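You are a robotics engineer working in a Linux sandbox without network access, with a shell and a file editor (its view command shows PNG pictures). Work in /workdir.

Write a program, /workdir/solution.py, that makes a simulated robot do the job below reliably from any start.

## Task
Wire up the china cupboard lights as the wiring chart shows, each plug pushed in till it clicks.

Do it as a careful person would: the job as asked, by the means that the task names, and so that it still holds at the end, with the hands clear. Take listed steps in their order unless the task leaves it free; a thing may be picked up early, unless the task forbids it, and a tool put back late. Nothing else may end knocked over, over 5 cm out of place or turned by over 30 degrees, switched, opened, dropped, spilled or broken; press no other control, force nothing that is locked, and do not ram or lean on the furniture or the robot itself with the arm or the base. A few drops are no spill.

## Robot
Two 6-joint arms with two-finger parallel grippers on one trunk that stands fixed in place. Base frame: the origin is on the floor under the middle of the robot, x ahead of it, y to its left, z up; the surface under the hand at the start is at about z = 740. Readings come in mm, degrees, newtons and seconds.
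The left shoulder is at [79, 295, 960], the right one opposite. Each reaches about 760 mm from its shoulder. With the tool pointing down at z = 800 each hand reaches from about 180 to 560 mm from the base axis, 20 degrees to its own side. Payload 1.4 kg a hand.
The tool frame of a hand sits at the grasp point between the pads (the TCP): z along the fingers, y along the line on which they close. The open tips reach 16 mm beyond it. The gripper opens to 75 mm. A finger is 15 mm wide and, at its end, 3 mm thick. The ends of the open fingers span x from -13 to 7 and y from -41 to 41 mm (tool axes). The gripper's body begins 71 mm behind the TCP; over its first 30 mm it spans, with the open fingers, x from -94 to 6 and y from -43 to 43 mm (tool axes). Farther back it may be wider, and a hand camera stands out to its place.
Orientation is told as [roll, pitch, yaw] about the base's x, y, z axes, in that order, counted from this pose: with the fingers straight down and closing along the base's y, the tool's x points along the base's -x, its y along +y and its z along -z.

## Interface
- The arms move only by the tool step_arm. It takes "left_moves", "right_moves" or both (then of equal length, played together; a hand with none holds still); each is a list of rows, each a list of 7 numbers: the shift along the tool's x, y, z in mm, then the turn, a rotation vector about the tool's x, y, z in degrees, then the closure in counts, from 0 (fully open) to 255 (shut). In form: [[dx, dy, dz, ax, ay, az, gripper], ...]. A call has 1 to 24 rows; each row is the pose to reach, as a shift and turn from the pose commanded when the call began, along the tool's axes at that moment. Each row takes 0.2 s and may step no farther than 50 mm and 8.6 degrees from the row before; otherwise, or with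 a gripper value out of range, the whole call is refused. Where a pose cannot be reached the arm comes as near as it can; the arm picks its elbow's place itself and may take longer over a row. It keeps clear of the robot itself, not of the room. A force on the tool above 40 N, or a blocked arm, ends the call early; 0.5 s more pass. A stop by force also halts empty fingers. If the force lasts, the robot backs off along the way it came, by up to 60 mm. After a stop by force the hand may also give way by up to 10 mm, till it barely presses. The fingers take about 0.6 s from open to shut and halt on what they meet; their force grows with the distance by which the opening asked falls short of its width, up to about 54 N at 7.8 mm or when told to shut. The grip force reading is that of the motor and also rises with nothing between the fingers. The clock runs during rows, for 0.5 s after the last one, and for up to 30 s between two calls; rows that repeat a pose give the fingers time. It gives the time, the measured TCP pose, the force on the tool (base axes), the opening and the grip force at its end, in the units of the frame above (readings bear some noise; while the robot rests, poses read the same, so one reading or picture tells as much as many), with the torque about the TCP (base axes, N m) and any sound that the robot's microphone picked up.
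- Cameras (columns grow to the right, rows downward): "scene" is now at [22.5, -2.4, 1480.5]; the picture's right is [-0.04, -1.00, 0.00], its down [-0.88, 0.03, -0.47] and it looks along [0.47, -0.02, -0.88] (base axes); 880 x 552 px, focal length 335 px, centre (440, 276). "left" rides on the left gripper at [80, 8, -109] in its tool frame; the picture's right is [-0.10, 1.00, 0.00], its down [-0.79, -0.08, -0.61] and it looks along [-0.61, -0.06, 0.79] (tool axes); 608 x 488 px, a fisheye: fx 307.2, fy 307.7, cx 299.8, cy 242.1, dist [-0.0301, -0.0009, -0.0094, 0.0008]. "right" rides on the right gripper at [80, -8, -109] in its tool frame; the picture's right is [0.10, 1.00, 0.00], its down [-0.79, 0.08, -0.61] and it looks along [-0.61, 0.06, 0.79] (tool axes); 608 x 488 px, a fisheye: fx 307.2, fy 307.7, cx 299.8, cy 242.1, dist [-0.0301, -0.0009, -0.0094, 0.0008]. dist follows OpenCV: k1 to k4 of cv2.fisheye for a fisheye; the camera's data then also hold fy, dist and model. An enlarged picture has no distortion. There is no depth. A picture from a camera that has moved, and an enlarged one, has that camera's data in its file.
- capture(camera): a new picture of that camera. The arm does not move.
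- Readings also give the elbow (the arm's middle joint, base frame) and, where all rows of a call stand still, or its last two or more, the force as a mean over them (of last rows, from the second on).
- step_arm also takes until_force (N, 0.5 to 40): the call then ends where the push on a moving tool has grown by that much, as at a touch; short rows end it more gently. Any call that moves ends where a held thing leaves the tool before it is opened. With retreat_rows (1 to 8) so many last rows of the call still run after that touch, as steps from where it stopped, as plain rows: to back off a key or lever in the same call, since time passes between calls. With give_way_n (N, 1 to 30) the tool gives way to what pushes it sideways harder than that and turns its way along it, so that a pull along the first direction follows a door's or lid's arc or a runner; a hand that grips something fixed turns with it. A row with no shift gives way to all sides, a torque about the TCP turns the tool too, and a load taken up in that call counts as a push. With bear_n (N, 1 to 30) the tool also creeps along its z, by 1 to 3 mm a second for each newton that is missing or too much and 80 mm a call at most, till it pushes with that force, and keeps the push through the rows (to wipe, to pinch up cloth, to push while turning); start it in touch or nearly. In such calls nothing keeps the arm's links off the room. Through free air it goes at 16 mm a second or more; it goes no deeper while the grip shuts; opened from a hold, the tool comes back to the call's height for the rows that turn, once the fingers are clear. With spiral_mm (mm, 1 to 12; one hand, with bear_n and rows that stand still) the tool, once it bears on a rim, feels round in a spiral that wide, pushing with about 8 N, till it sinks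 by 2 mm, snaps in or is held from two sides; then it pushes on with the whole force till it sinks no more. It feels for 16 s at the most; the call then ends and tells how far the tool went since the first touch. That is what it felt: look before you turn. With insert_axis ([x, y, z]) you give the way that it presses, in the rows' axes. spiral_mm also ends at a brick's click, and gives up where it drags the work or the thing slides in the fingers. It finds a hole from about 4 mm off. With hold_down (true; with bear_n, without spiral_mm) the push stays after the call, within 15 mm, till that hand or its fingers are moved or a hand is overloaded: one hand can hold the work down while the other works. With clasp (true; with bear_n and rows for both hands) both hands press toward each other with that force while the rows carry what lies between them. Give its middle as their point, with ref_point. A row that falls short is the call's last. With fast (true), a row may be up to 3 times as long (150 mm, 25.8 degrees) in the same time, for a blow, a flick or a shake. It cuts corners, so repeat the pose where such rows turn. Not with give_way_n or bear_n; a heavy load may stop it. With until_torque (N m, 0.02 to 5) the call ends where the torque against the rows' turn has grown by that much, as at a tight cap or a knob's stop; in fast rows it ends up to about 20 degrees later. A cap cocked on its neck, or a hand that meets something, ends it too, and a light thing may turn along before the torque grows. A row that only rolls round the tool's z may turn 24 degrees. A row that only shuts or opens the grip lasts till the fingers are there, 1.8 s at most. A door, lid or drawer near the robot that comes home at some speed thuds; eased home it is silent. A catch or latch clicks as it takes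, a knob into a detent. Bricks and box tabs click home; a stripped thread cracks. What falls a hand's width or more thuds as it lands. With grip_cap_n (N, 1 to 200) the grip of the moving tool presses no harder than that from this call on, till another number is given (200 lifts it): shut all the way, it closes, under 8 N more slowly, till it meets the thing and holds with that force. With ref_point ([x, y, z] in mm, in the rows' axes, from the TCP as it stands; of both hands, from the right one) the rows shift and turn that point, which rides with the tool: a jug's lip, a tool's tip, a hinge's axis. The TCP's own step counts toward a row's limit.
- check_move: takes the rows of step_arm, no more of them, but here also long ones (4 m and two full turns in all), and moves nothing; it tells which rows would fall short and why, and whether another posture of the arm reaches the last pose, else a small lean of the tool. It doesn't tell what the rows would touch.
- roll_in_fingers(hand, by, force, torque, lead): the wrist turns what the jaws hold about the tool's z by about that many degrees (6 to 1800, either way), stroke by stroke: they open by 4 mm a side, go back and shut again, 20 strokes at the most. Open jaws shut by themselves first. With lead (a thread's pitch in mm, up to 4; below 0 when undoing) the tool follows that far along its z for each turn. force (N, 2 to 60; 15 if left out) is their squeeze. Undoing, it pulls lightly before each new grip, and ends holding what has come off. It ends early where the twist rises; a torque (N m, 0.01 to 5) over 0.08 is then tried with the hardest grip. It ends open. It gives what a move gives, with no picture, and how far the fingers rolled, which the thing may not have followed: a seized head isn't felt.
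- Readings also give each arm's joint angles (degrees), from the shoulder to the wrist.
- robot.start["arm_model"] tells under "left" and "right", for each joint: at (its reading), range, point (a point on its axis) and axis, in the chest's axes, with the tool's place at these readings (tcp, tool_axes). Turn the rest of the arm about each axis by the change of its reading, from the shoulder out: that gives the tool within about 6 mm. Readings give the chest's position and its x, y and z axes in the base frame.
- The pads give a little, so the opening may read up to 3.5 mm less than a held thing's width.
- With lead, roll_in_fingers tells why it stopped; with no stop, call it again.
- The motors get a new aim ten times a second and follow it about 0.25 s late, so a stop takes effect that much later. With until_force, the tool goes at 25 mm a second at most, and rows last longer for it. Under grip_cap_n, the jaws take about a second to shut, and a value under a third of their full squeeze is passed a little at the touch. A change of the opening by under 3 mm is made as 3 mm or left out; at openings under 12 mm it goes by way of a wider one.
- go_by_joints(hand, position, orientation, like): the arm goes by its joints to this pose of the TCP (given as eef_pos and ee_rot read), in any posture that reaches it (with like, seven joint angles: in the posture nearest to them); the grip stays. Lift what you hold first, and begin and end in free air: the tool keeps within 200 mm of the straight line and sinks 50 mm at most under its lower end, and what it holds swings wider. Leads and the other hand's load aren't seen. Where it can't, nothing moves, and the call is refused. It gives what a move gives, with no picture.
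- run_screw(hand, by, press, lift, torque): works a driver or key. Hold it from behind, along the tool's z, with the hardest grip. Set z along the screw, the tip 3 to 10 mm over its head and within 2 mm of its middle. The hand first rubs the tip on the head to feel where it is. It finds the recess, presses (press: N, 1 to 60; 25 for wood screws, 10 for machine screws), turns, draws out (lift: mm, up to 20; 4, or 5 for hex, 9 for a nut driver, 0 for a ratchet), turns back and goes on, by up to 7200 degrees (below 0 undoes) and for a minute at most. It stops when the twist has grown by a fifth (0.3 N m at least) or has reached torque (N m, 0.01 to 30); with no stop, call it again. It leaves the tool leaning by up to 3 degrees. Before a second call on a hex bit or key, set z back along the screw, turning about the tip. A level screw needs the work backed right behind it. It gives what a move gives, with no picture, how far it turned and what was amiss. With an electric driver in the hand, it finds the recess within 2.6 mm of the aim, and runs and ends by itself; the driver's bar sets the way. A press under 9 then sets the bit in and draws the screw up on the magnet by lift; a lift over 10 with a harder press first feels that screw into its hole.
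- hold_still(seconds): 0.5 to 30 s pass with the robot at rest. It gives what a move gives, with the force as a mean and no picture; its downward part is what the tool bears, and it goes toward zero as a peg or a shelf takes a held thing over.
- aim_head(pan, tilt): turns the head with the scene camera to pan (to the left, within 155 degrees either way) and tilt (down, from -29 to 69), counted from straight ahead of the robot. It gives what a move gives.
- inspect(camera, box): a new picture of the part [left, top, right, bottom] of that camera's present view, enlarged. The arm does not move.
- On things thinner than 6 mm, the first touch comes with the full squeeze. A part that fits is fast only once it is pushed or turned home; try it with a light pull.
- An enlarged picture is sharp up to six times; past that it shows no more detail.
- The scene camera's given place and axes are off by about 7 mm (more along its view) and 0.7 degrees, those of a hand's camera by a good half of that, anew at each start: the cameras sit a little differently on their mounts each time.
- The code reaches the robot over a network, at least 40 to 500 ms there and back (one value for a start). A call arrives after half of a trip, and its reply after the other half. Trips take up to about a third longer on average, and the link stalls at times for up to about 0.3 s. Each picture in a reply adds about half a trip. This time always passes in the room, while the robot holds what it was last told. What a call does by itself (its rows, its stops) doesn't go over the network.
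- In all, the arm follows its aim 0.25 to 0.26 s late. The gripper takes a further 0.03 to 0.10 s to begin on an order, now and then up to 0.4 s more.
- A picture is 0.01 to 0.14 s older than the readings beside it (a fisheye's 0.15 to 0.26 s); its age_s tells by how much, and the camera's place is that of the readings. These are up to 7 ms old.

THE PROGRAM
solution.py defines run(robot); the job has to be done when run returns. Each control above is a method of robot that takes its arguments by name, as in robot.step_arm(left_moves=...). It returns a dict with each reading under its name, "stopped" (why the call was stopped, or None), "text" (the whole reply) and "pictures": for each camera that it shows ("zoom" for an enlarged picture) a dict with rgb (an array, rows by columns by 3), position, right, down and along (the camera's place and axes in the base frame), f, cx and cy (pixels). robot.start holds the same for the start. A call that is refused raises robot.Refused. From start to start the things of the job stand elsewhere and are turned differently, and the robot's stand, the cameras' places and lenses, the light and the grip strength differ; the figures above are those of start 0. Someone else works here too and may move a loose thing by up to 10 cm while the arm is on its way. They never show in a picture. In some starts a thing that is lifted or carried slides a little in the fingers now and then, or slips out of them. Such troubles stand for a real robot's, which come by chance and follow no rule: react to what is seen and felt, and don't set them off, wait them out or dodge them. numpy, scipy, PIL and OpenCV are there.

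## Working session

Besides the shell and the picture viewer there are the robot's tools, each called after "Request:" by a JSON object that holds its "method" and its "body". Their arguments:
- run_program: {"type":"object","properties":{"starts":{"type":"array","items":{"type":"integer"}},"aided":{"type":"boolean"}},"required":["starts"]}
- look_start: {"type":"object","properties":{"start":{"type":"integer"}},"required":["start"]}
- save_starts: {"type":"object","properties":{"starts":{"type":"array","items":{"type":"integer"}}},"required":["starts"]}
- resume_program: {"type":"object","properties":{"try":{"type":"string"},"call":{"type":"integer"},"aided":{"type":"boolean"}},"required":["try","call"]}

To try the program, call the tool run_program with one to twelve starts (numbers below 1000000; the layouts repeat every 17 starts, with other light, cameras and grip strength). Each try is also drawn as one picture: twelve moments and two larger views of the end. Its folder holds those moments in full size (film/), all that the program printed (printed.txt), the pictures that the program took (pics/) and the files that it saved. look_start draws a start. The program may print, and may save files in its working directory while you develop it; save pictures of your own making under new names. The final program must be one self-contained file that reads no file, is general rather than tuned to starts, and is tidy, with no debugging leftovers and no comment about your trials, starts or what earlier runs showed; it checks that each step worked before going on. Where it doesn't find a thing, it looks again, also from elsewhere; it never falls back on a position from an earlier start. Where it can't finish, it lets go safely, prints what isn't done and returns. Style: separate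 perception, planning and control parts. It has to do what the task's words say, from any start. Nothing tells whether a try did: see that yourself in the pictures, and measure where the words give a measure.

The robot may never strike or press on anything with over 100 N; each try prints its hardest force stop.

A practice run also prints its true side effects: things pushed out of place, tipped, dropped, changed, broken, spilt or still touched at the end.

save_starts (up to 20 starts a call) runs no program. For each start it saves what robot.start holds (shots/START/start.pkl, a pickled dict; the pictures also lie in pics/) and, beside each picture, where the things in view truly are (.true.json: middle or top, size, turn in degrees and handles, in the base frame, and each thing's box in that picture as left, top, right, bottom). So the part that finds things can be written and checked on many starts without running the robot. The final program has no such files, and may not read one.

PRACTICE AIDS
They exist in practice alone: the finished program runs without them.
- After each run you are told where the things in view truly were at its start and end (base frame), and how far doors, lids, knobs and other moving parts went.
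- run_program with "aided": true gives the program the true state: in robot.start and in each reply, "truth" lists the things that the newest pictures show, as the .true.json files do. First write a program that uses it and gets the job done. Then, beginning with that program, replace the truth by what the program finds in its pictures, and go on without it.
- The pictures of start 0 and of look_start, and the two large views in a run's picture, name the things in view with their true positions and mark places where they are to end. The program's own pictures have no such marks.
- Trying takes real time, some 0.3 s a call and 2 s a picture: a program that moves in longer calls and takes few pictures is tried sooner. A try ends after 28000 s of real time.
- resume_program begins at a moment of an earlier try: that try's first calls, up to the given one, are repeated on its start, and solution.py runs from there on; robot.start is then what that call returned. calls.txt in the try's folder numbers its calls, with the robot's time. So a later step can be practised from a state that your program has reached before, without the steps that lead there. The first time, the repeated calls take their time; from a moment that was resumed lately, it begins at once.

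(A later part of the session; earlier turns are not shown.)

View /workdir/tmp/a.png

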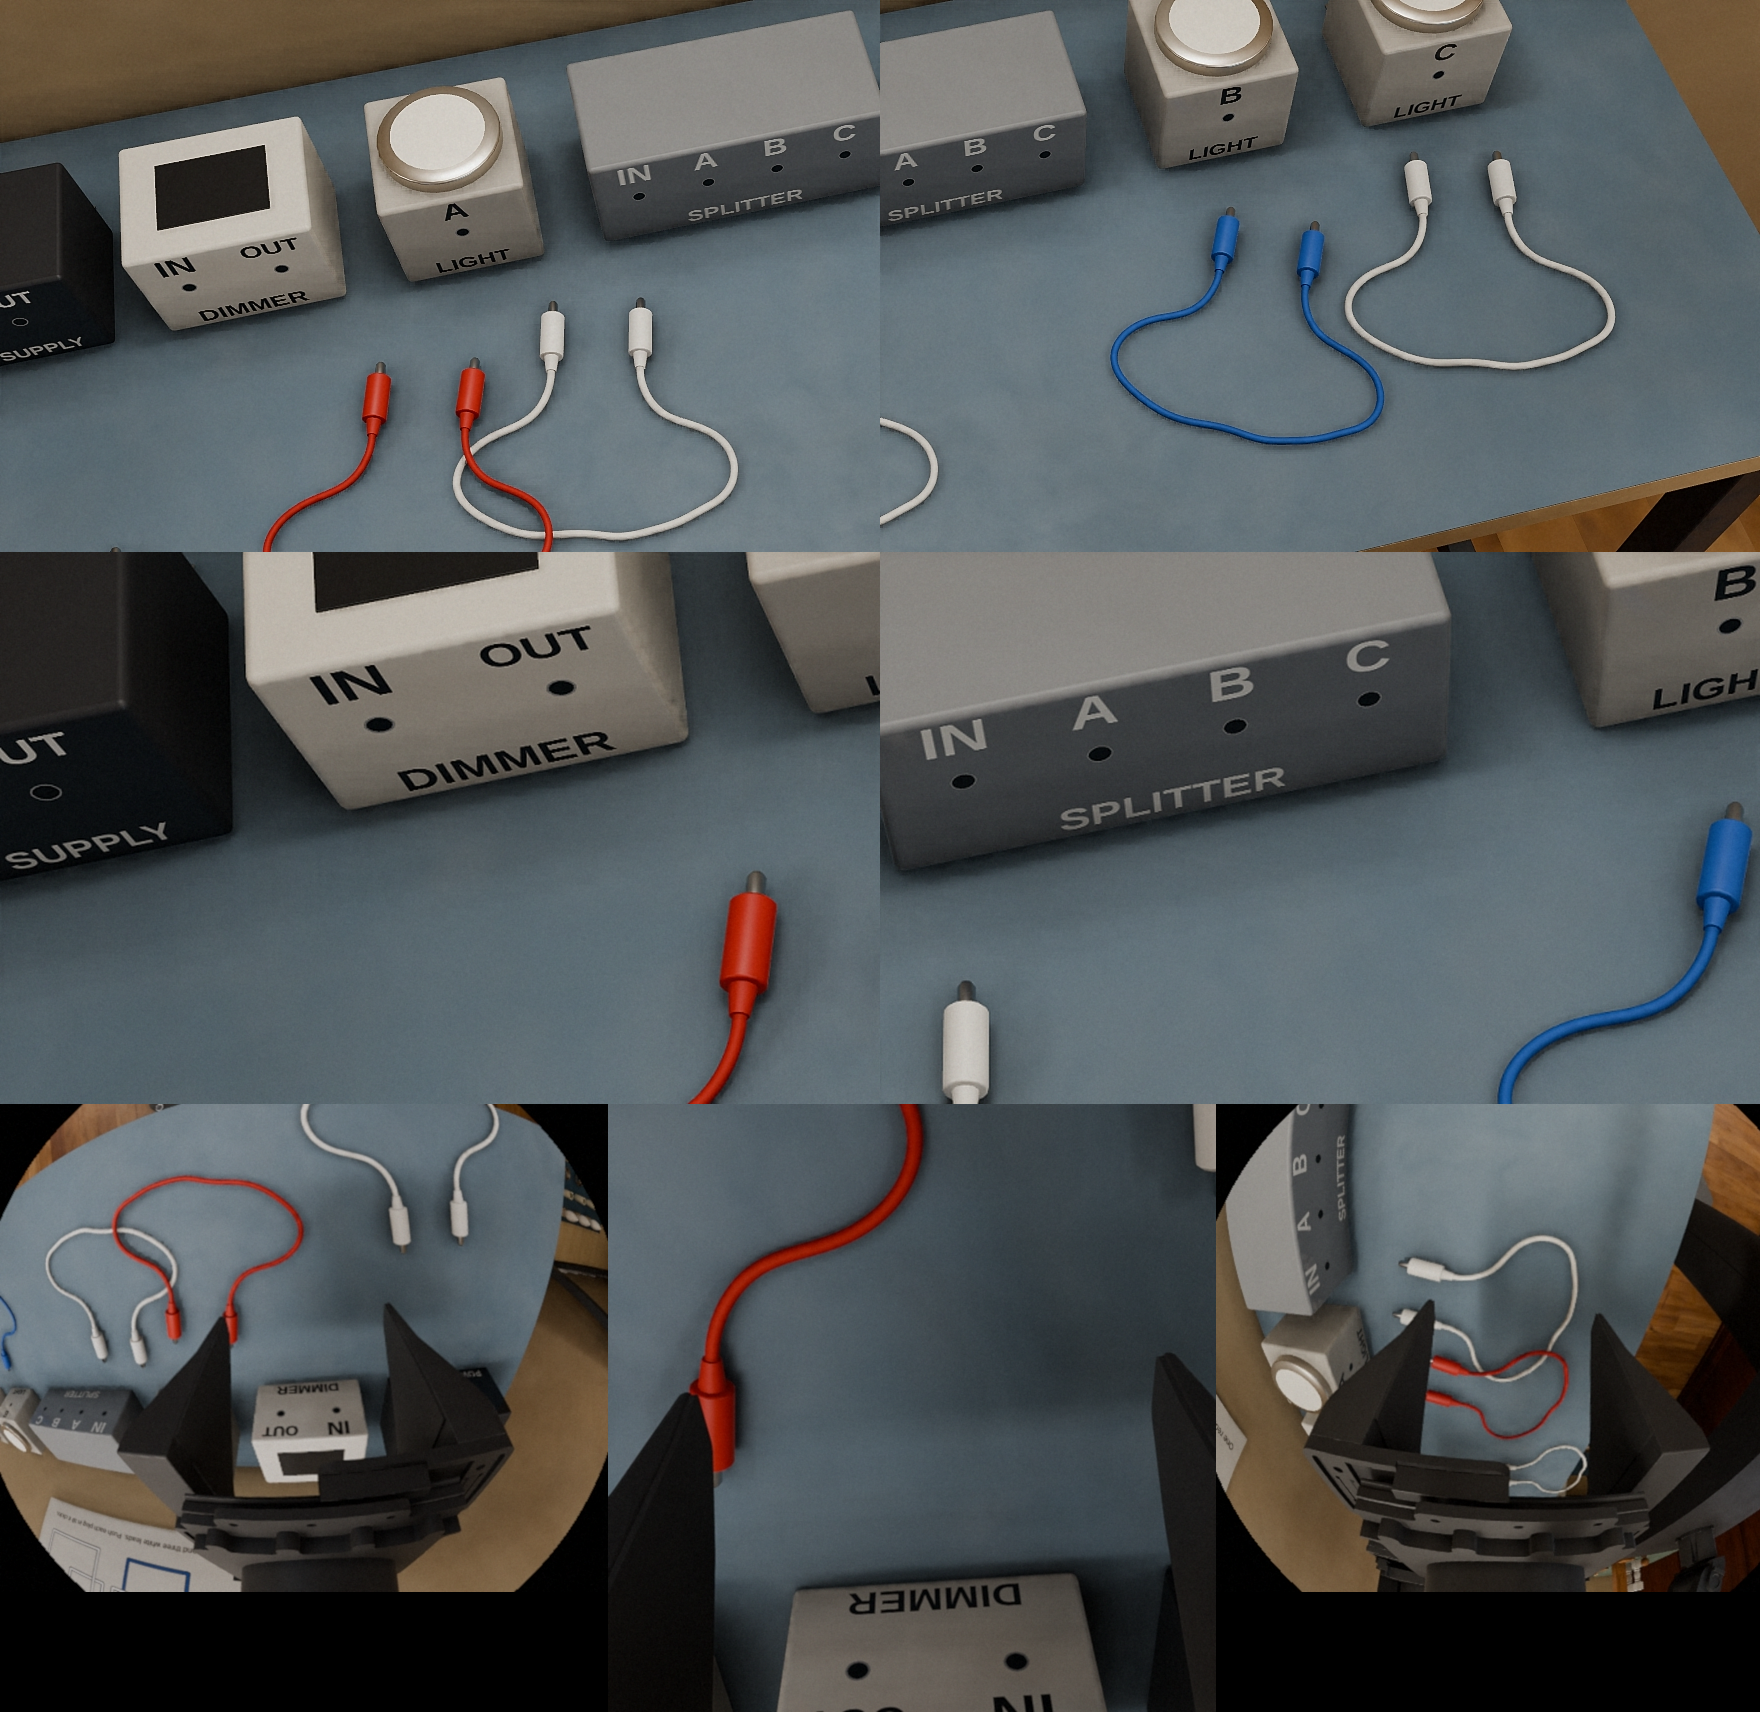

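View /workdir/runs/003_start4/film.png

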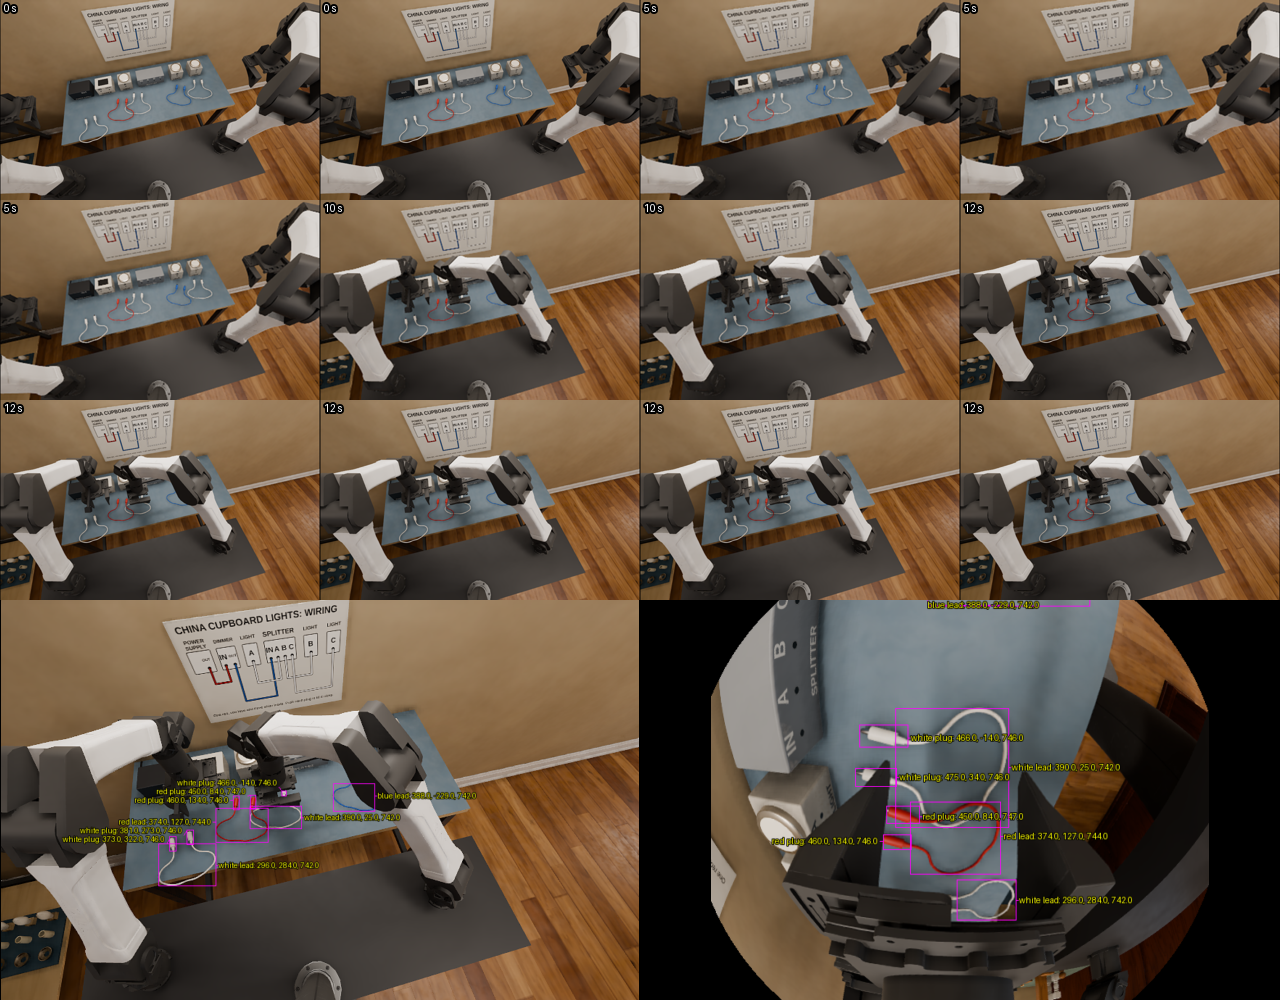

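```bash
cd /workdir && python3 -c "
import pickle,json,numpy as np
for s in range(17):
    d=pickle.load(open(f'shots/{s}/start.pkl','rb'))
    t=json.load(open(f'shots/{s}/pics/000_scene.true.json'))['things']
    p=d['pictures']
    print(s,'f',p['scene']['f'],p['left']['f'],p['left']['cx'],p['left']['cy'],p['right']['f'],d['head pan, tilt'],d['left_eef_pos'],d['right_eef_pos'],p['scene']['position'])
    print('   ',[(x['name'][0],*map(int,x['centre']),int(x['yaw'])+90) for x in t if 'plug' in x['name']], set(x['name'] for x in t)-{'red plug','red lead','blue plug','blue lead','white plug','white lead'})
"; cat runs/003_start4/pics/011_left.json runs/003_start4/pics/012_zoom.json
```

```text
0 f 334.8 307.2 299.8 242.1 307.2 [-2.0, 61.7] [336.1, 211.1, 985.9] [261.0, -84.3, 1015.3] [  22.5   -2.4 1480.5]
    [('r', 421, 177, 746, 10), ('r', 429, 128, 746, 9), ('b', 426, -100, 746, -26), ('b', 392, -137, 746, -26), ('w', 369, 388, 746, 25), ('w', 390, 342, 746, 25), ('w', 424, 23, 746, 2), ('w', 428, -29, 746, -1), ('w', 365, -291, 746, -13), ('w', 354, -340, 746, -13)] set()
1 f 337.2 307.2 299.8 242.1 307.2 [-1.2, 58.1] [298.2, 150.3, 985.1] [275.9, -440.6, 1014.8] [  27.1   -1.5 1484.9]
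    [('r', 456, 229, 746, 19), ('r', 472, 182, 746, 20), ('b', 496, -108, 746, -24), ('b', 475, -153, 746, -24), ('w', 436, 447, 746, 30), ('w', 461, 404, 746, 30), ('w', 475, 106, 747, 2), ('w', 472, 56, 746, 1), ('w', 446, -292, 746, -5), ('w', 442, -342, 746, -5)] set()
2 f 426.6 307.2 299.8 242.1 307.2 [3.6, 57.2] [264.9, 68.1, 984.9] [219.2, -508.7, 984.3] [  28.     4.8 1486.1]
    [('r', 487, 46, 746, 5), ('r', 491, -3, 746, 5), ('b', 488, -300, 746, 7), ('b', 494, -350, 746, 7), ('w', 437, 248, 746, 5), ('w', 441, 199, 746, 5), ('w', 494, -92, 746, -2), ('w', 492, -142, 746, -2), ('w', 489, -485, 746, 10), ('w', 498, -534, 746, 10)] set()
3 f 419.3 307.2 299.8 242.1 307.2 [-12.4, 60.6] [269.6, 32.0, 986.6] [330.2, -216.0, 984.8] [  22.4  -15.  1481.7]
    [('r', 393, 59, 746, -30), ('r', 368, 16, 746, -30), ('b', 469, -279, 746, -29), ('b', 445, -323, 746, -29), ('w', 402, 225, 746, -27), ('w', 379, 181, 746, -27), ('w', 460, -159, 746, 7), ('w', 466, -207, 747, 8), ('w', 384, -388, 746, 12), ('w', 394, -437, 746, 12)] set()
4 f 383.9 307.2 299.8 242.1 307.2 [-14.0, 62.4] [281.5, 434.5, 982.9] [237.3, -484.3, 1031.4] [  19.6  -16.3 1479.6]
    [('r', 460, 134, 746, -12), ('r', 450, 84, 747, -14), ('b', 473, -243, 746, -26), ('b', 452, -288, 746, -26), ('w', 373, 322, 746, 9), ('w', 381, 273, 746, 9), ('w', 475, 34, 746, -10), ('w', 466, -14, 746, -11), ('w', 484, -366, 746, -14), ('w', 472, -414, 746, -13)] set()
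5 f 404.7 307.2 299.8 242.1 307.2 [-12.1, 59.4] [265.2, 67.9, 984.9] [274.9, -189.7, 1029.6] [  24.   -15.  1483.3]
    [('r', 464, 110, 746, 19), ('r', 481, 64, 746, 20), ('b', 453, -263, 747, -25), ('b', 436, -308, 746, -25), ('w', 436, 287, 746, 15), ('w', 448, 239, 746, 15), ('w', 458, -156, 746, 12), ('w', 468, -205, 746, 12), ('w', 451, -407, 746, -17), ('w', 436, -454, 746, -17)] set()
6 f 363.1 307.2 299.8 242.1 307.2 [-16.0, 63.1] [269.0, 49.2, 985.3] [291.2, -163.8, 985.3] [  18.1  -18.4 1478.8]
    [('r', 421, 159, 746, -22), ('r', 398, 113, 746, -22), ('b', 420, -210, 746, -33), ('b', 394, -251, 746, -36), ('w', 413, 314, 746, 18), ('w', 429, 267, 746, 19), ('w', 411, -78, 746, 17), ('w', 419, -127, 747, 18), ('w', 432, -432, 746, 10), ('w', 441, -481, 746, 10)] set()
7 f 343.1 307.2 299.8 242.1 307.2 [-4.7, 63.9] [316.6, 105.9, 985.1] [330.7, -214.8, 984.6] [  19.4   -5.4 1477.8]
    [('r', 355, 101, 746, 23), ('r', 375, 55, 746, 23), ('b', 397, -147, 747, 6), ('b', 403, -197, 747, 8), ('w', 385, 315, 746, 12), ('w', 395, 266, 746, 12), ('w', 484, -126, 746, 6), ('w', 489, -176, 746, 6), ('w', 432, -369, 746, -25), ('w', 411, -414, 746, -25)] set()
8 f 378.5 307.2 299.8 242.1 307.2 [8.2, 68.8] [268.5, 53.2, 985.2] [236.1, -489.9, 984.1] [  12.3    8.4 1472.6]
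    [('r', 319, 119, 746, 5), ('r', 324, 70, 746, 5), ('b', 401, -232, 746, -7), ('b', 393, -283, 747, -11), ('w', 405, 246, 746, 26), ('w', 427, 201, 746, 26), ('w', 424, -112, 746, -12), ('w', 412, -169, 746, -15), ('w', 407, -341, 746, -7), ('w', 401, -391, 746, -7)] set()
9 f 376.5 307.2 299.8 242.1 307.2 [-1.8, 59.2] [261.0, 79.5, 985.3] [320.7, -229.4, 985.1] [  25.7   -2.3 1483.5]
    [('r', 433, 122, 746, 3), ('r', 436, 72, 746, 3), ('b', 501, -121, 746, -29), ('b', 472, -172, 746, -31), ('w', 393, 340, 746, 16), ('w', 407, 292, 746, 16), ('w', 463, -21, 746, 22), ('w', 491, -59, 746, 24), ('w', 424, -338, 746, -1), ('w', 423, -388, 746, -1)] set()
10 f 395.9 307.2 299.8 242.1 307.2 [-6.6, 57.9] [281.6, 435.8, 982.8] [246.3, -119.2, 1031.2] [  26.9   -8.4 1485.2]
    [('r', 394, 149, 746, 11), ('r', 404, 100, 746, 11), ('b', 457, -134, 746, 23), ('b', 476, -180, 746, 23), ('w', 462, 360, 746, -27), ('w', 439, 316, 746, -27), ('w', 473, 9, 746, -3), ('w', 471, -41, 746, -3), ('w', 462, -389, 746, -33), ('w', 435, -430, 746, -33)] set()
11 f 332.6 307.2 299.8 242.1 307.2 [-13.7, 59.7] [273.5, 17.2, 985.5] [345.2, -290.6, 984.8] [  23.1  -16.8 1482.8]
    [('r', 408, 84, 746, -18), ('r', 393, 37, 746, -18), ('b', 475, -186, 746, -31), ('b', 450, -228, 746, -31), ('w', 383, 250, 746, -19), ('w', 367, 203, 746, -19), ('w', 471, -20, 746, -4), ('w', 468, -69, 746, -4), ('w', 414, -422, 746, 11), ('w', 424, -471, 746, 11)] set()
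12 f 447.8 307.2 299.8 242.1 307.2 [6.2, 53.3] [266.8, 62.5, 985.1] [240.1, -488.2, 985.1] [  32.3    8.5 1491.3]
    [('r', 488, 176, 746, -39), ('r', 456, 138, 746, -39), ('b', 493, -242, 747, -21), ('b', 469, -287, 746, -13), ('w', 438, 319, 746, -34), ('w', 410, 278, 746, -34), ('w', 444, -106, 746, 28), ('w', 492, -131, 746, 33), ('w', 433, -347, 746, -30), ('w', 400, -390, 746, -32)] set()
13 f 410.0 307.2 299.8 242.1 307.2 [-7.6, 62.1] [268.7, 51.1, 1010.9] [284.7, -273.3, 984.7] [  21.4   -8.9 1479.9]
    [('r', 410, 87, 746, -34), ('r', 385, 66, 746, -27), ('b', 384, -215, 746, 30), ('b', 409, -257, 747, 28), ('w', 387, 260, 746, -4), ('w', 342, 209, 746, -5), ('w', 406, -105, 746, -27), ('w', 384, -150, 746, -27), ('w', 434, -333, 746, -23), ('w', 414, -379, 746, -23)] set()
14 f 358.0 307.2 299.8 242.1 307.2 [-8.2, 59.0] [305.7, 385.6, 984.7] [287.5, -269.7, 984.8] [  25.3  -10.3 1483.7]
    [('r', 435, 60, 746, 5), ('r', 439, 10, 746, 5), ('b', 461, -264, 746, -30), ('b', 437, -308, 746, -27), ('w', 461, 242, 746, -29), ('w', 437, 198, 746, -29), ('w', 466, -167, 746, 5), ('w', 452, -218, 747, 8), ('w', 416, -473, 746, -9), ('w', 408, -522, 746, -9)] set()
15 f 437.7 307.2 299.8 242.1 307.2 [-12.2, 61.2] [272.2, 27.4, 985.2] [328.8, -355.8, 985.0] [  21.6  -14.6 1481. ]
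    [('r', 383, -1, 746, -20), ('r', 366, -48, 746, -20), ('b', 441, -345, 746, -20), ('b', 388, -378, 746, -20), ('w', 416, 248, 746, -6), ('w', 410, 198, 746, -6), ('w', 406, -179, 746, 19), ('w', 422, -226, 746, 19), ('w', 431, -530, 746, 3), ('w', 433, -580, 746, 3)] set()
16 f 367.5 307.2 299.8 242.1 307.2 [2.0, 62.2] [284.5, 431.7, 1003.1] [314.7, -237.9, 984.9] [  22.4    2.4 1478.9]
    [('r', 402, 172, 746, 33), ('r', 429, 132, 746, 31), ('b', 373, -174, 746, -23), ('b', 354, -220, 746, -23), ('w', 421, 377, 746, 17), ('w', 435, 329, 746, 17), ('w', 410, 9, 746, -4), ('w', 397, -52, 746, -16), ('w', 395, -339, 746, -25), ('w', 374, -384, 746, -25)] set()
{"position": [318.4, 208.5, 959.6], "right": [0.1039, 0.9946, -0.0016], "down": [0.7815, -0.0807, 0.6186], "along": [0.6151, -0.0655, -0.7858], "f": 307.2, "cx": 299.8, "cy": 242.1, "fy": 307.7, "dist": [-0.0301, -0.0009, -0.0094, 0.0008], "model": "fisheye", "age_s": 0.234}{"position": [318.4, 208.6, 959.6], "right": [0.1038, 0.9946, -0.0016], "down": [0.7815, -0.0806, 0.6186], "along": [0.6151, -0.0655, -0.7858], "f": 859.1, "cx": 303.1, "cy": 373.7, "age_s": 0.213}
```

```bash
cd /workdir && cat > solution.py <<'EOF'
import numpy as np, pickle, time
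from scipy.spatial.transform import Rotation as Rot
R0=np.diag([-1.,1,-1])
def rot(rpy): return Rot.from_euler('xyz',rpy,degrees=True).as_matrix()@R0
LOG=[]
def run(robot):
    def keep(tag,r):
        for c,p in r['pictures'].items():
            LOG.append((tag,c,p,dict(last)))
        return r
    def go(h,p,o):
        try:
            r=robot.go_by_joints(hand=h,position=list(map(float,p)),orientation=list(map(float,o)))
        except robot.Refused as e:
            print('refused',h,p,o,e); return None
        last.update({k:v for k,v in r.items() if k not in('pictures','truth','text')})
        print(h,p,o,'->',r[h+'_eef_pos'],r[h+'_ee_rot'],r[h+'_joint angles'],r[h+'_contact_force'],r['stopped'])
        return r
    last={k:v for k,v in robot.start.items() if k not in('pictures','truth','text','arm_model')}
    sc=robot.start['pictures']['scene']
    def px(P):
        d=np.array(P)-sc['position']
        return sc['cx']+sc['f']*d@sc['right']/(d@sc['along']), sc['cy']+sc['f']*d@sc['down']/(d@sc['along'])
    for u in (225,320,420,520):
        v=250-(u-225)*0.2
        keep('scene',robot.inspect(camera='scene',box=[u-73,int(v-46),u+74,int(v+46)]))
    # row of boxes: yaw about -14
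    a=np.radians(-14); f=np.array([np.cos(a),np.sin(a),0]); l=np.array([-np.sin(a),np.cos(a),0])
    o=np.array([480.,0,800])
    for h,ys in (('left',(400,280,170,60)),('right',(-400,-280,-170,-60,40))):
        for y in ys:
            if go(h,o+l*y-f*20,[0,-35,-14]):
                keep(h,robot.capture(camera=h))
                keep(h,robot.inspect(camera=h,box=[178,170,422,414]))
        go(h,[280,430 if h=='left' else -480,980],[0,0,0])
    # side view of the gripper
    go('right',[400,-60,830],[0,0,0])
    r=robot.step_arm(right_moves=[[0,0,0,0,0,0,211]]*4); print(r['right_gripper_width'])
    go('left',[400,130,870],[0,-45,-90])
    keep('side',robot.capture(camera='left'))
    keep('side',robot.inspect(camera='left',box=[178,170,422,414]))
    keep('own',robot.capture(camera='right'))
    keep('own',robot.inspect(camera='right',box=[220,160,380,400]))
    pickle.dump(LOG,open('log.pkl','wb'))
EOF
```

```text
(no output)
```

Request:
{"method": "run_program", "body": {"starts": [4], "aided": true}}

```text
start 4: the program ran to its end; ended at 37 s after 40 calls; force stops 1, the hardest at 86 N; side effects: none; picture: runs/004_start4/film.png
truly, at the start (base frame, mm): red lead middle [374.0, 127.0, 744.0]; red plug middle [460.0, 134.0, 746.0], turned -102.0 degrees; red plug middle [450.0, 84.0, 747.0], turned -104.0 degrees; blue lead middle [388.0, -229.0, 742.0]; blue plug middle [473.0, -243.0, 746.0], turned -116.0 degrees; blue plug middle [452.0, -288.0, 746.0], turned -116.0 degrees; white lead middle [296.0, 284.0, 742.0]; white plug middle [373.0, 322.0, 746.0], turned -81.0 degrees; white plug middle [381.0, 273.0, 746.0], turned -81.0 degrees; white lead middle [390.0, 25.0, 742.0]; white plug middle [475.0, 34.0, 746.0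], turned -100.0 degrees; white plug middle [466.0, -14.0, 746.0], turned -101.0 degrees; white lead middle [397.0, -371.0, 742.0]; white plug middle [484.0, -366.0, 746.0], turned -104.0 degrees; white plug middle [472.0, -414.0, 746.0], turned -103.0 degrees
truly, at the end (base frame, mm): red lead middle [374.0, 127.0, 744.0]; red plug middle [460.0, 134.0, 746.0], turned -102.0 degrees; red plug middle [450.0, 84.0, 747.0], turned -104.0 degrees; blue lead middle [388.0, -229.0, 742.0]; blue plug middle [473.0, -243.0, 746.0], turned -116.0 degrees; blue plug middle [452.0, -288.0, 746.0], turned -116.0 degrees; white lead middle [296.0, 284.0, 742.0]; white plug middle [373.0, 322.0, 746.0], turned -81.0 degrees; white plug middle [381.0, 273.0, 746.0], turned -81.0 degrees; white lead middle [390.0, 25.0, 742.0]; white plug middle [475.0, 34.0, 746.0], turned -100.0 degrees; white plug middle [466.0, -14.0, 746.0], turned -101.0 degrees; white lead middle [397.0, -371.0, 742.0]; white plug middle [484.0, -366.0, 746.0], turned -104.0 degrees; white plug middle [472.0, -414.0, 746.0], turned -103.0 degrees
left [557.36284371 392.95672842 800.        ] [0, -35, -14] -> [529.7, 409.5, 822.1] [0.1, -30.2, -11.7] [-15.6, 38.0, 0.0, 92.8, 21.9, 76.7, -24.0] [2.3, 0.0, -0.2] stopped (left hand): the force on the tool passed its limit at 86 N (the readings are from after the stop); the commanded pose is now the measured one
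left [528.33221624 276.52124127 800.        ] [0, -35, -14] -> [531.0, 364.7, 832.0] [15.9, -33.3, -13.9] [-4.5, 31.0, 0.0, 105.6, 7.2, 95.4, -15.4] [-8.0, 15.4, 15.5] None
left [501.72080773 169.78871138 800.        ] [0, -35, -14] -> [515.1, 190.5, 816.5] [8.9, -36.6, -16.7] [16.7, 31.6, 0.0, 108.9, 2.9, 98.9, 0.0] [-0.5, 1.5, 5.4] None
left [475.10939921  63.05618149 800.        ] [0, -35, -14] -> [472.2, 63.9, 798.2] [0.7, -34.8, -15.0] [32.1, 36.3, 0.0, 104.2, 6.1, 100.4, 14.2] [-3.0, 1.8, -0.1] None
left [280, 430, 980] [0, 0, 0] -> [280.3, 429.7, 977.5] [0.2, 0.6, -0.3] [-25.8, 5.2, 0.0, 99.8, 75.4, 90.4, -26.1] [-1.1, -0.9, -2.7] None
right [ 363.82532723 -383.2798526   800.        ] [0, -35, -14] -> [366.5, -386.3, 802.9] [-0.4, -35.4, -13.8] [-15.9, 8.2, 0.0, 147.0, -10.6, 89.2, -1.7] [3.4, -0.1, 0.8] None
right [ 392.85595471 -266.84436545  800.        ] [0, -35, -14] -> [393.2, -267.8, 801.1] [-0.1, -35.0, -13.8] [9.6, 12.5, 0.0, 141.2, -6.4, 103.3, 19.5] [-0.8, -0.5, 0.3] None
right [ 419.46736322 -160.11183555  800.        ] [0, -35, -14] -> [418.6, -161.7, 801.4] [0.2, -34.9, -13.9] [26.8, 22.6, 0.0, 125.2, 4.2, 111.7, 35.2] [-2.3, -1.8, 0.0] None
right [446.07877174 -53.37930566 800.        ] [0, -35, -14] -> [445.4, -54.9, 801.2] [0.2, -34.7, -13.9] [38.2, 37.0, 0.0, 100.4, 19.4, 116.6, 46.5] [-2.2, -1.8, 0.1] None
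right [470.2709613   43.65026696 800.        ] [0, -35, -14] -> [469.8, 42.2, 801.2] [0.0, -34.8, -13.7] [45.3, 55.1, 0.0, 66.8, 38.4, 119.3, 53.9] [-2.8, -5.0, -0.2] None
right [280, -480, 980] [0, 0, 0] -> [282.6, -481.3, 978.9] [-0.4, 0.2, 0.0] [-34.0, 10.9, 0.0, 92.9, 76.2, 90.4, -34.0] [1.0, -1.3, 0.8] None
right [400, -60, 830] [0, 0, 0] -> [398.5, -58.4, 831.8] [0.3, 0.1, 0.5] [32.2, 46.1, 0.0, 74.0, 59.8, 89.7, 31.7] [-0.6, -0.2, -0.4] None
13.6
left [400, 130, 870] [0, -45, -90] -> [403.3, 131.4, 873.9] [0.5, -45.0, -89.9] [13.5, 19.7, 0.0, 111.0, 35.4, 46.8, -70.6] [0.0, 0.2, -0.1] None
```

```bash
cd /workdir && ls runs/004_start4 && cat > mont.py <<'EOF'
import sys
from PIL import Image
def mont(files,out,cols,w=None):
    ims=[Image.open(f).convert('RGB') if isinstance(f,str) else Image.fromarray(f) for f in files]
    if w: ims=[i.resize((w,int(i.height*w/i.width)),Image.LANCZOS) for i in ims]
    W=max(i.width for i in ims);H=max(i.height for i in ims)
    M=Image.new('RGB',(W*cols,H*((len(ims)+cols-1)//cols)))
    for k,i in enumerate(ims): M.paste(i,((k%cols)*W,(k//cols)*H))
    M.save(out)
if __name__=='__main__':
    mont(sys.argv[4:],sys.argv[1],int(sys.argv[2]),int(sys.argv[3]))
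EOF
cd runs/004_start4/pics; ls *.png; python3 /workdir/mont.py /workdir/tmp/a.png 3 560 $(ls *.png | tail -n 6)
```

```text
calls.txt
film
film.png
log.pkl
pics
printed.txt
solution.py
000_left.png
000_right.png
000_scene.png
001_zoom.png
002_zoom.png
003_zoom.png
004_zoom.png
006_left.png
007_zoom.png
010_left.png
011_zoom.png
013_left.png
014_zoom.png
016_left.png
018_zoom.png
021_right.png
022_zoom.png
025_right.png
026_zoom.png
028_right.png
029_zoom.png
032_right.png
033_zoom.png
035_right.png
036_zoom.png
043_left.png
044_zoom.png
045_right.png
046_zoom.png
```

View /workdir/tmp/a.png

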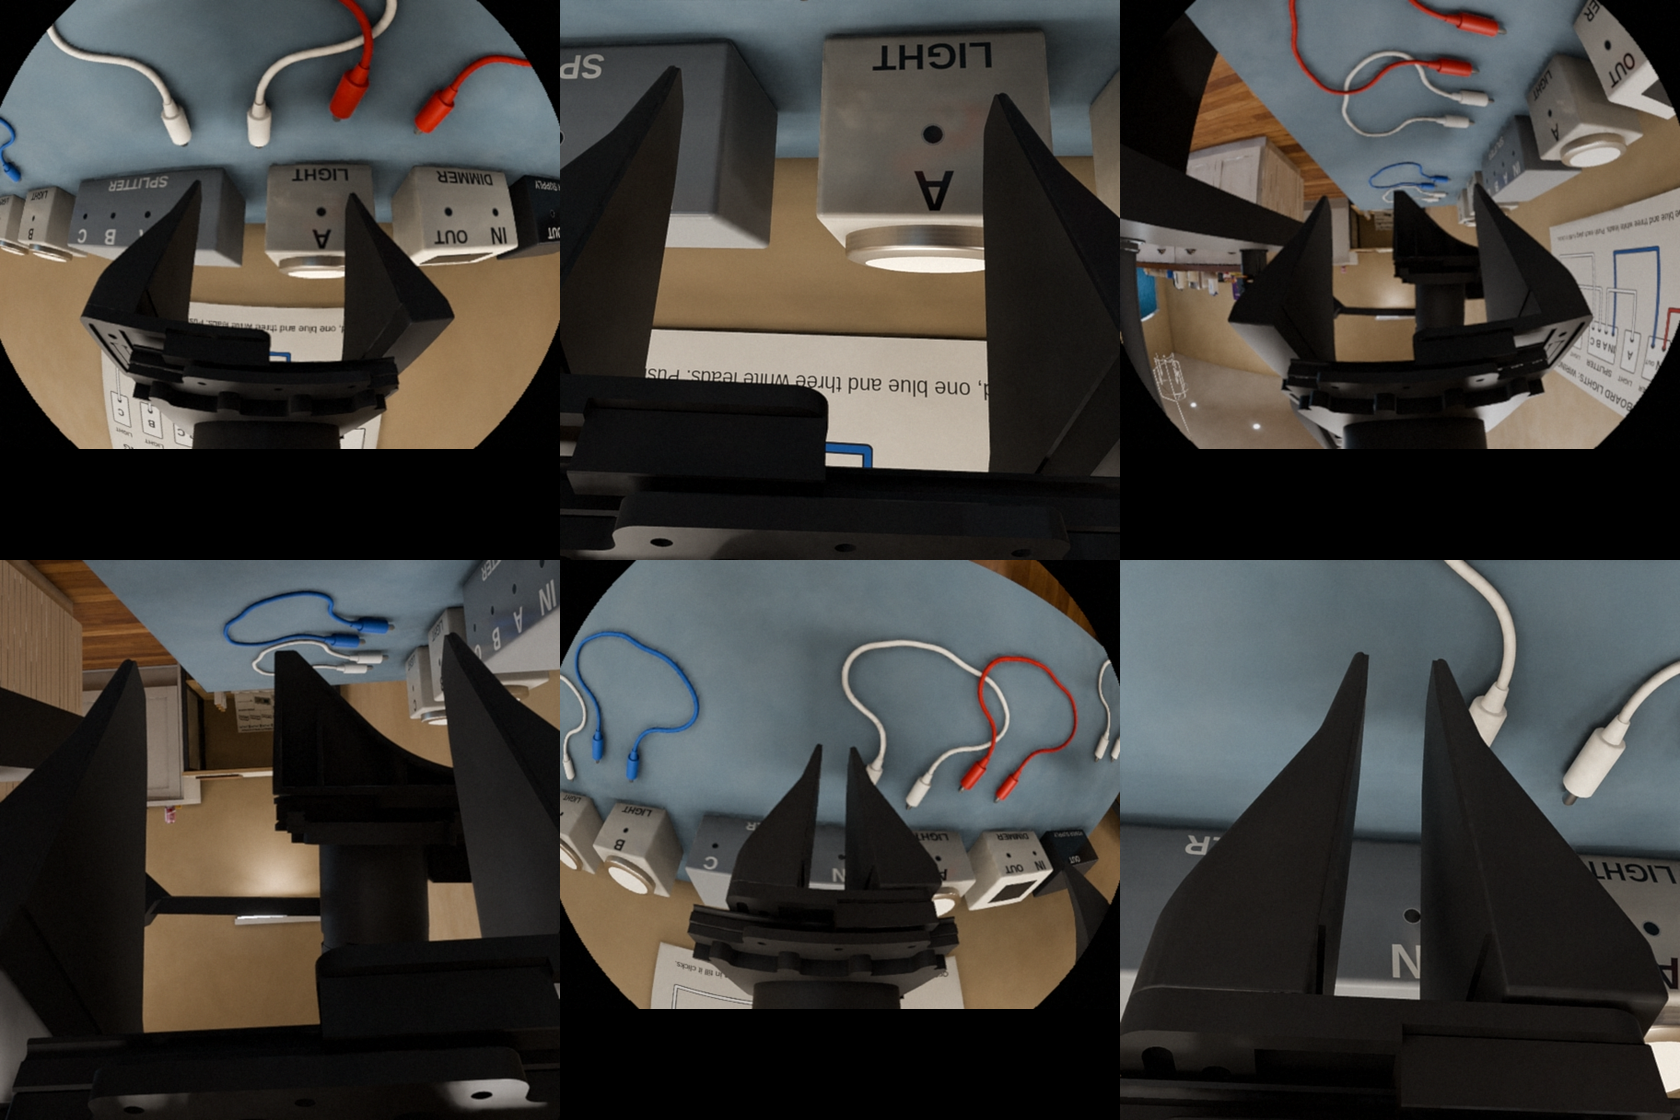

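```bash
cd /workdir && cat > dev.py <<'EOF'
import numpy as np, cv2, pickle, json
from scipy.spatial.transform import Rotation as Rot
from PIL import Image
R0=np.diag([-1.,1,-1])
def rot(rpy): return Rot.from_euler('xyz',rpy,degrees=True).as_matrix()@R0
class Cam:
    def __init__(s,p):
        s.rgb=p.get('rgb'); s.p=np.array(p['position'],float)
        R=np.array([p['right'],p['down'],p['along']],float).T
        u,_,v=np.linalg.svd(R); s.R=u@v
        s.f=np.array([p['f'],p.get('fy',p['f'])]); s.c=np.array([p['cx'],p['cy']]); s.k=p.get('dist') if p.get('model')=='fisheye' else None
    def proj(s,P):
        return s.projc((np.asarray(P,float)-s.p)@s.R)
    def projc(s,q):
        if s.k is None: return q[...,:2]/q[...,2:]*s.f+s.c
        r=np.hypot(q[...,0],q[...,1])+1e-12; t=np.arctan2(r,q[...,2]); k=s.k
        d=t*(1+k[0]*t**2+k[1]*t**4+k[2]*t**6+k[3]*t**8)
        return q[...,:2]*(d/r)[...,None]*s.f+s.c
    def rayc(s,uv):
        m=(np.asarray(uv,float)-s.c)/s.f
        if s.k is None: q=np.concatenate([m,np.ones_like(m[...,:1])],-1)
        else:
            d=np.hypot(m[...,0],m[...,1])+1e-12; t=d.copy(); k=s.k
            for _ in range(10): t=d/(1+k[0]*t**2+k[1]*t**4+k[2]*t**6+k[3]*t**8)
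            q=np.concatenate([m*(np.sin(t)/d)[...,None],np.cos(t)[...,None]],-1)
        return q/np.linalg.norm(q,axis=-1,keepdims=True)
    def ray(s,uv): return s.rayc(uv)@s.R.T
    def hit(s,uv,p0,n=(0,0,1)):
        d=s.ray(uv); n=np.array(n,float)
        return s.p+d*(((np.array(p0,float)-s.p)@n)/(d@n))[...,None]
def load(path):
    p=json.load(open(path[:-4]+'.json')); p['rgb']=np.array(Image.open(path).convert('RGB')); return Cam(p)
def warp(cam,o,ex,ey,nx,ny):
    g=np.array(o,float)+np.arange(nx)[None,:,None]*np.array(ex,float)+np.arange(ny)[:,None,None]*np.array(ey,float)
    uv=cam.proj(g).astype(np.float32)
    return cv2.remap(cam.rgb,uv[...,0],uv[...,1],cv2.INTER_CUBIC)
def grid(im,step,lab=None):
    im=im.copy()
    for x in range(0,im.shape[1],step): im[:,x]=im[:,x]*0.6+np.array([0,100,0])
    for y in range(0,im.shape[0],step): im[y]=im[y]*0.6+np.array([0,100,0])
    return im
EOF
python3 -c "
from dev import *
c=load('runs/004_start4/pics/044_zoom.png')
c.rgb=(255*(c.rgb/255.)**0.5).astype(np.uint8)
a=grid(warp(c,[398.5-50,-58.4+7,831.8+120],[.25,0,0],[0,0,-.25],640,640),40)
s=load('runs/004_start4/pics/000_scene.png')
b=grid(warp(s,[700,550,740],[0,-1,0],[-1,0,0],1100,500),50)
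M=np.zeros((640,1740,3),np.uint8); M[:,:640]=a; M[:500,640:]=b
Image.fromarray(M).save('tmp/a.png')
"; python3 mont.py tmp/b.png 2 0 runs/004_start4/pics/00[1-4]_zoom.png
```

```text
(no output)
```

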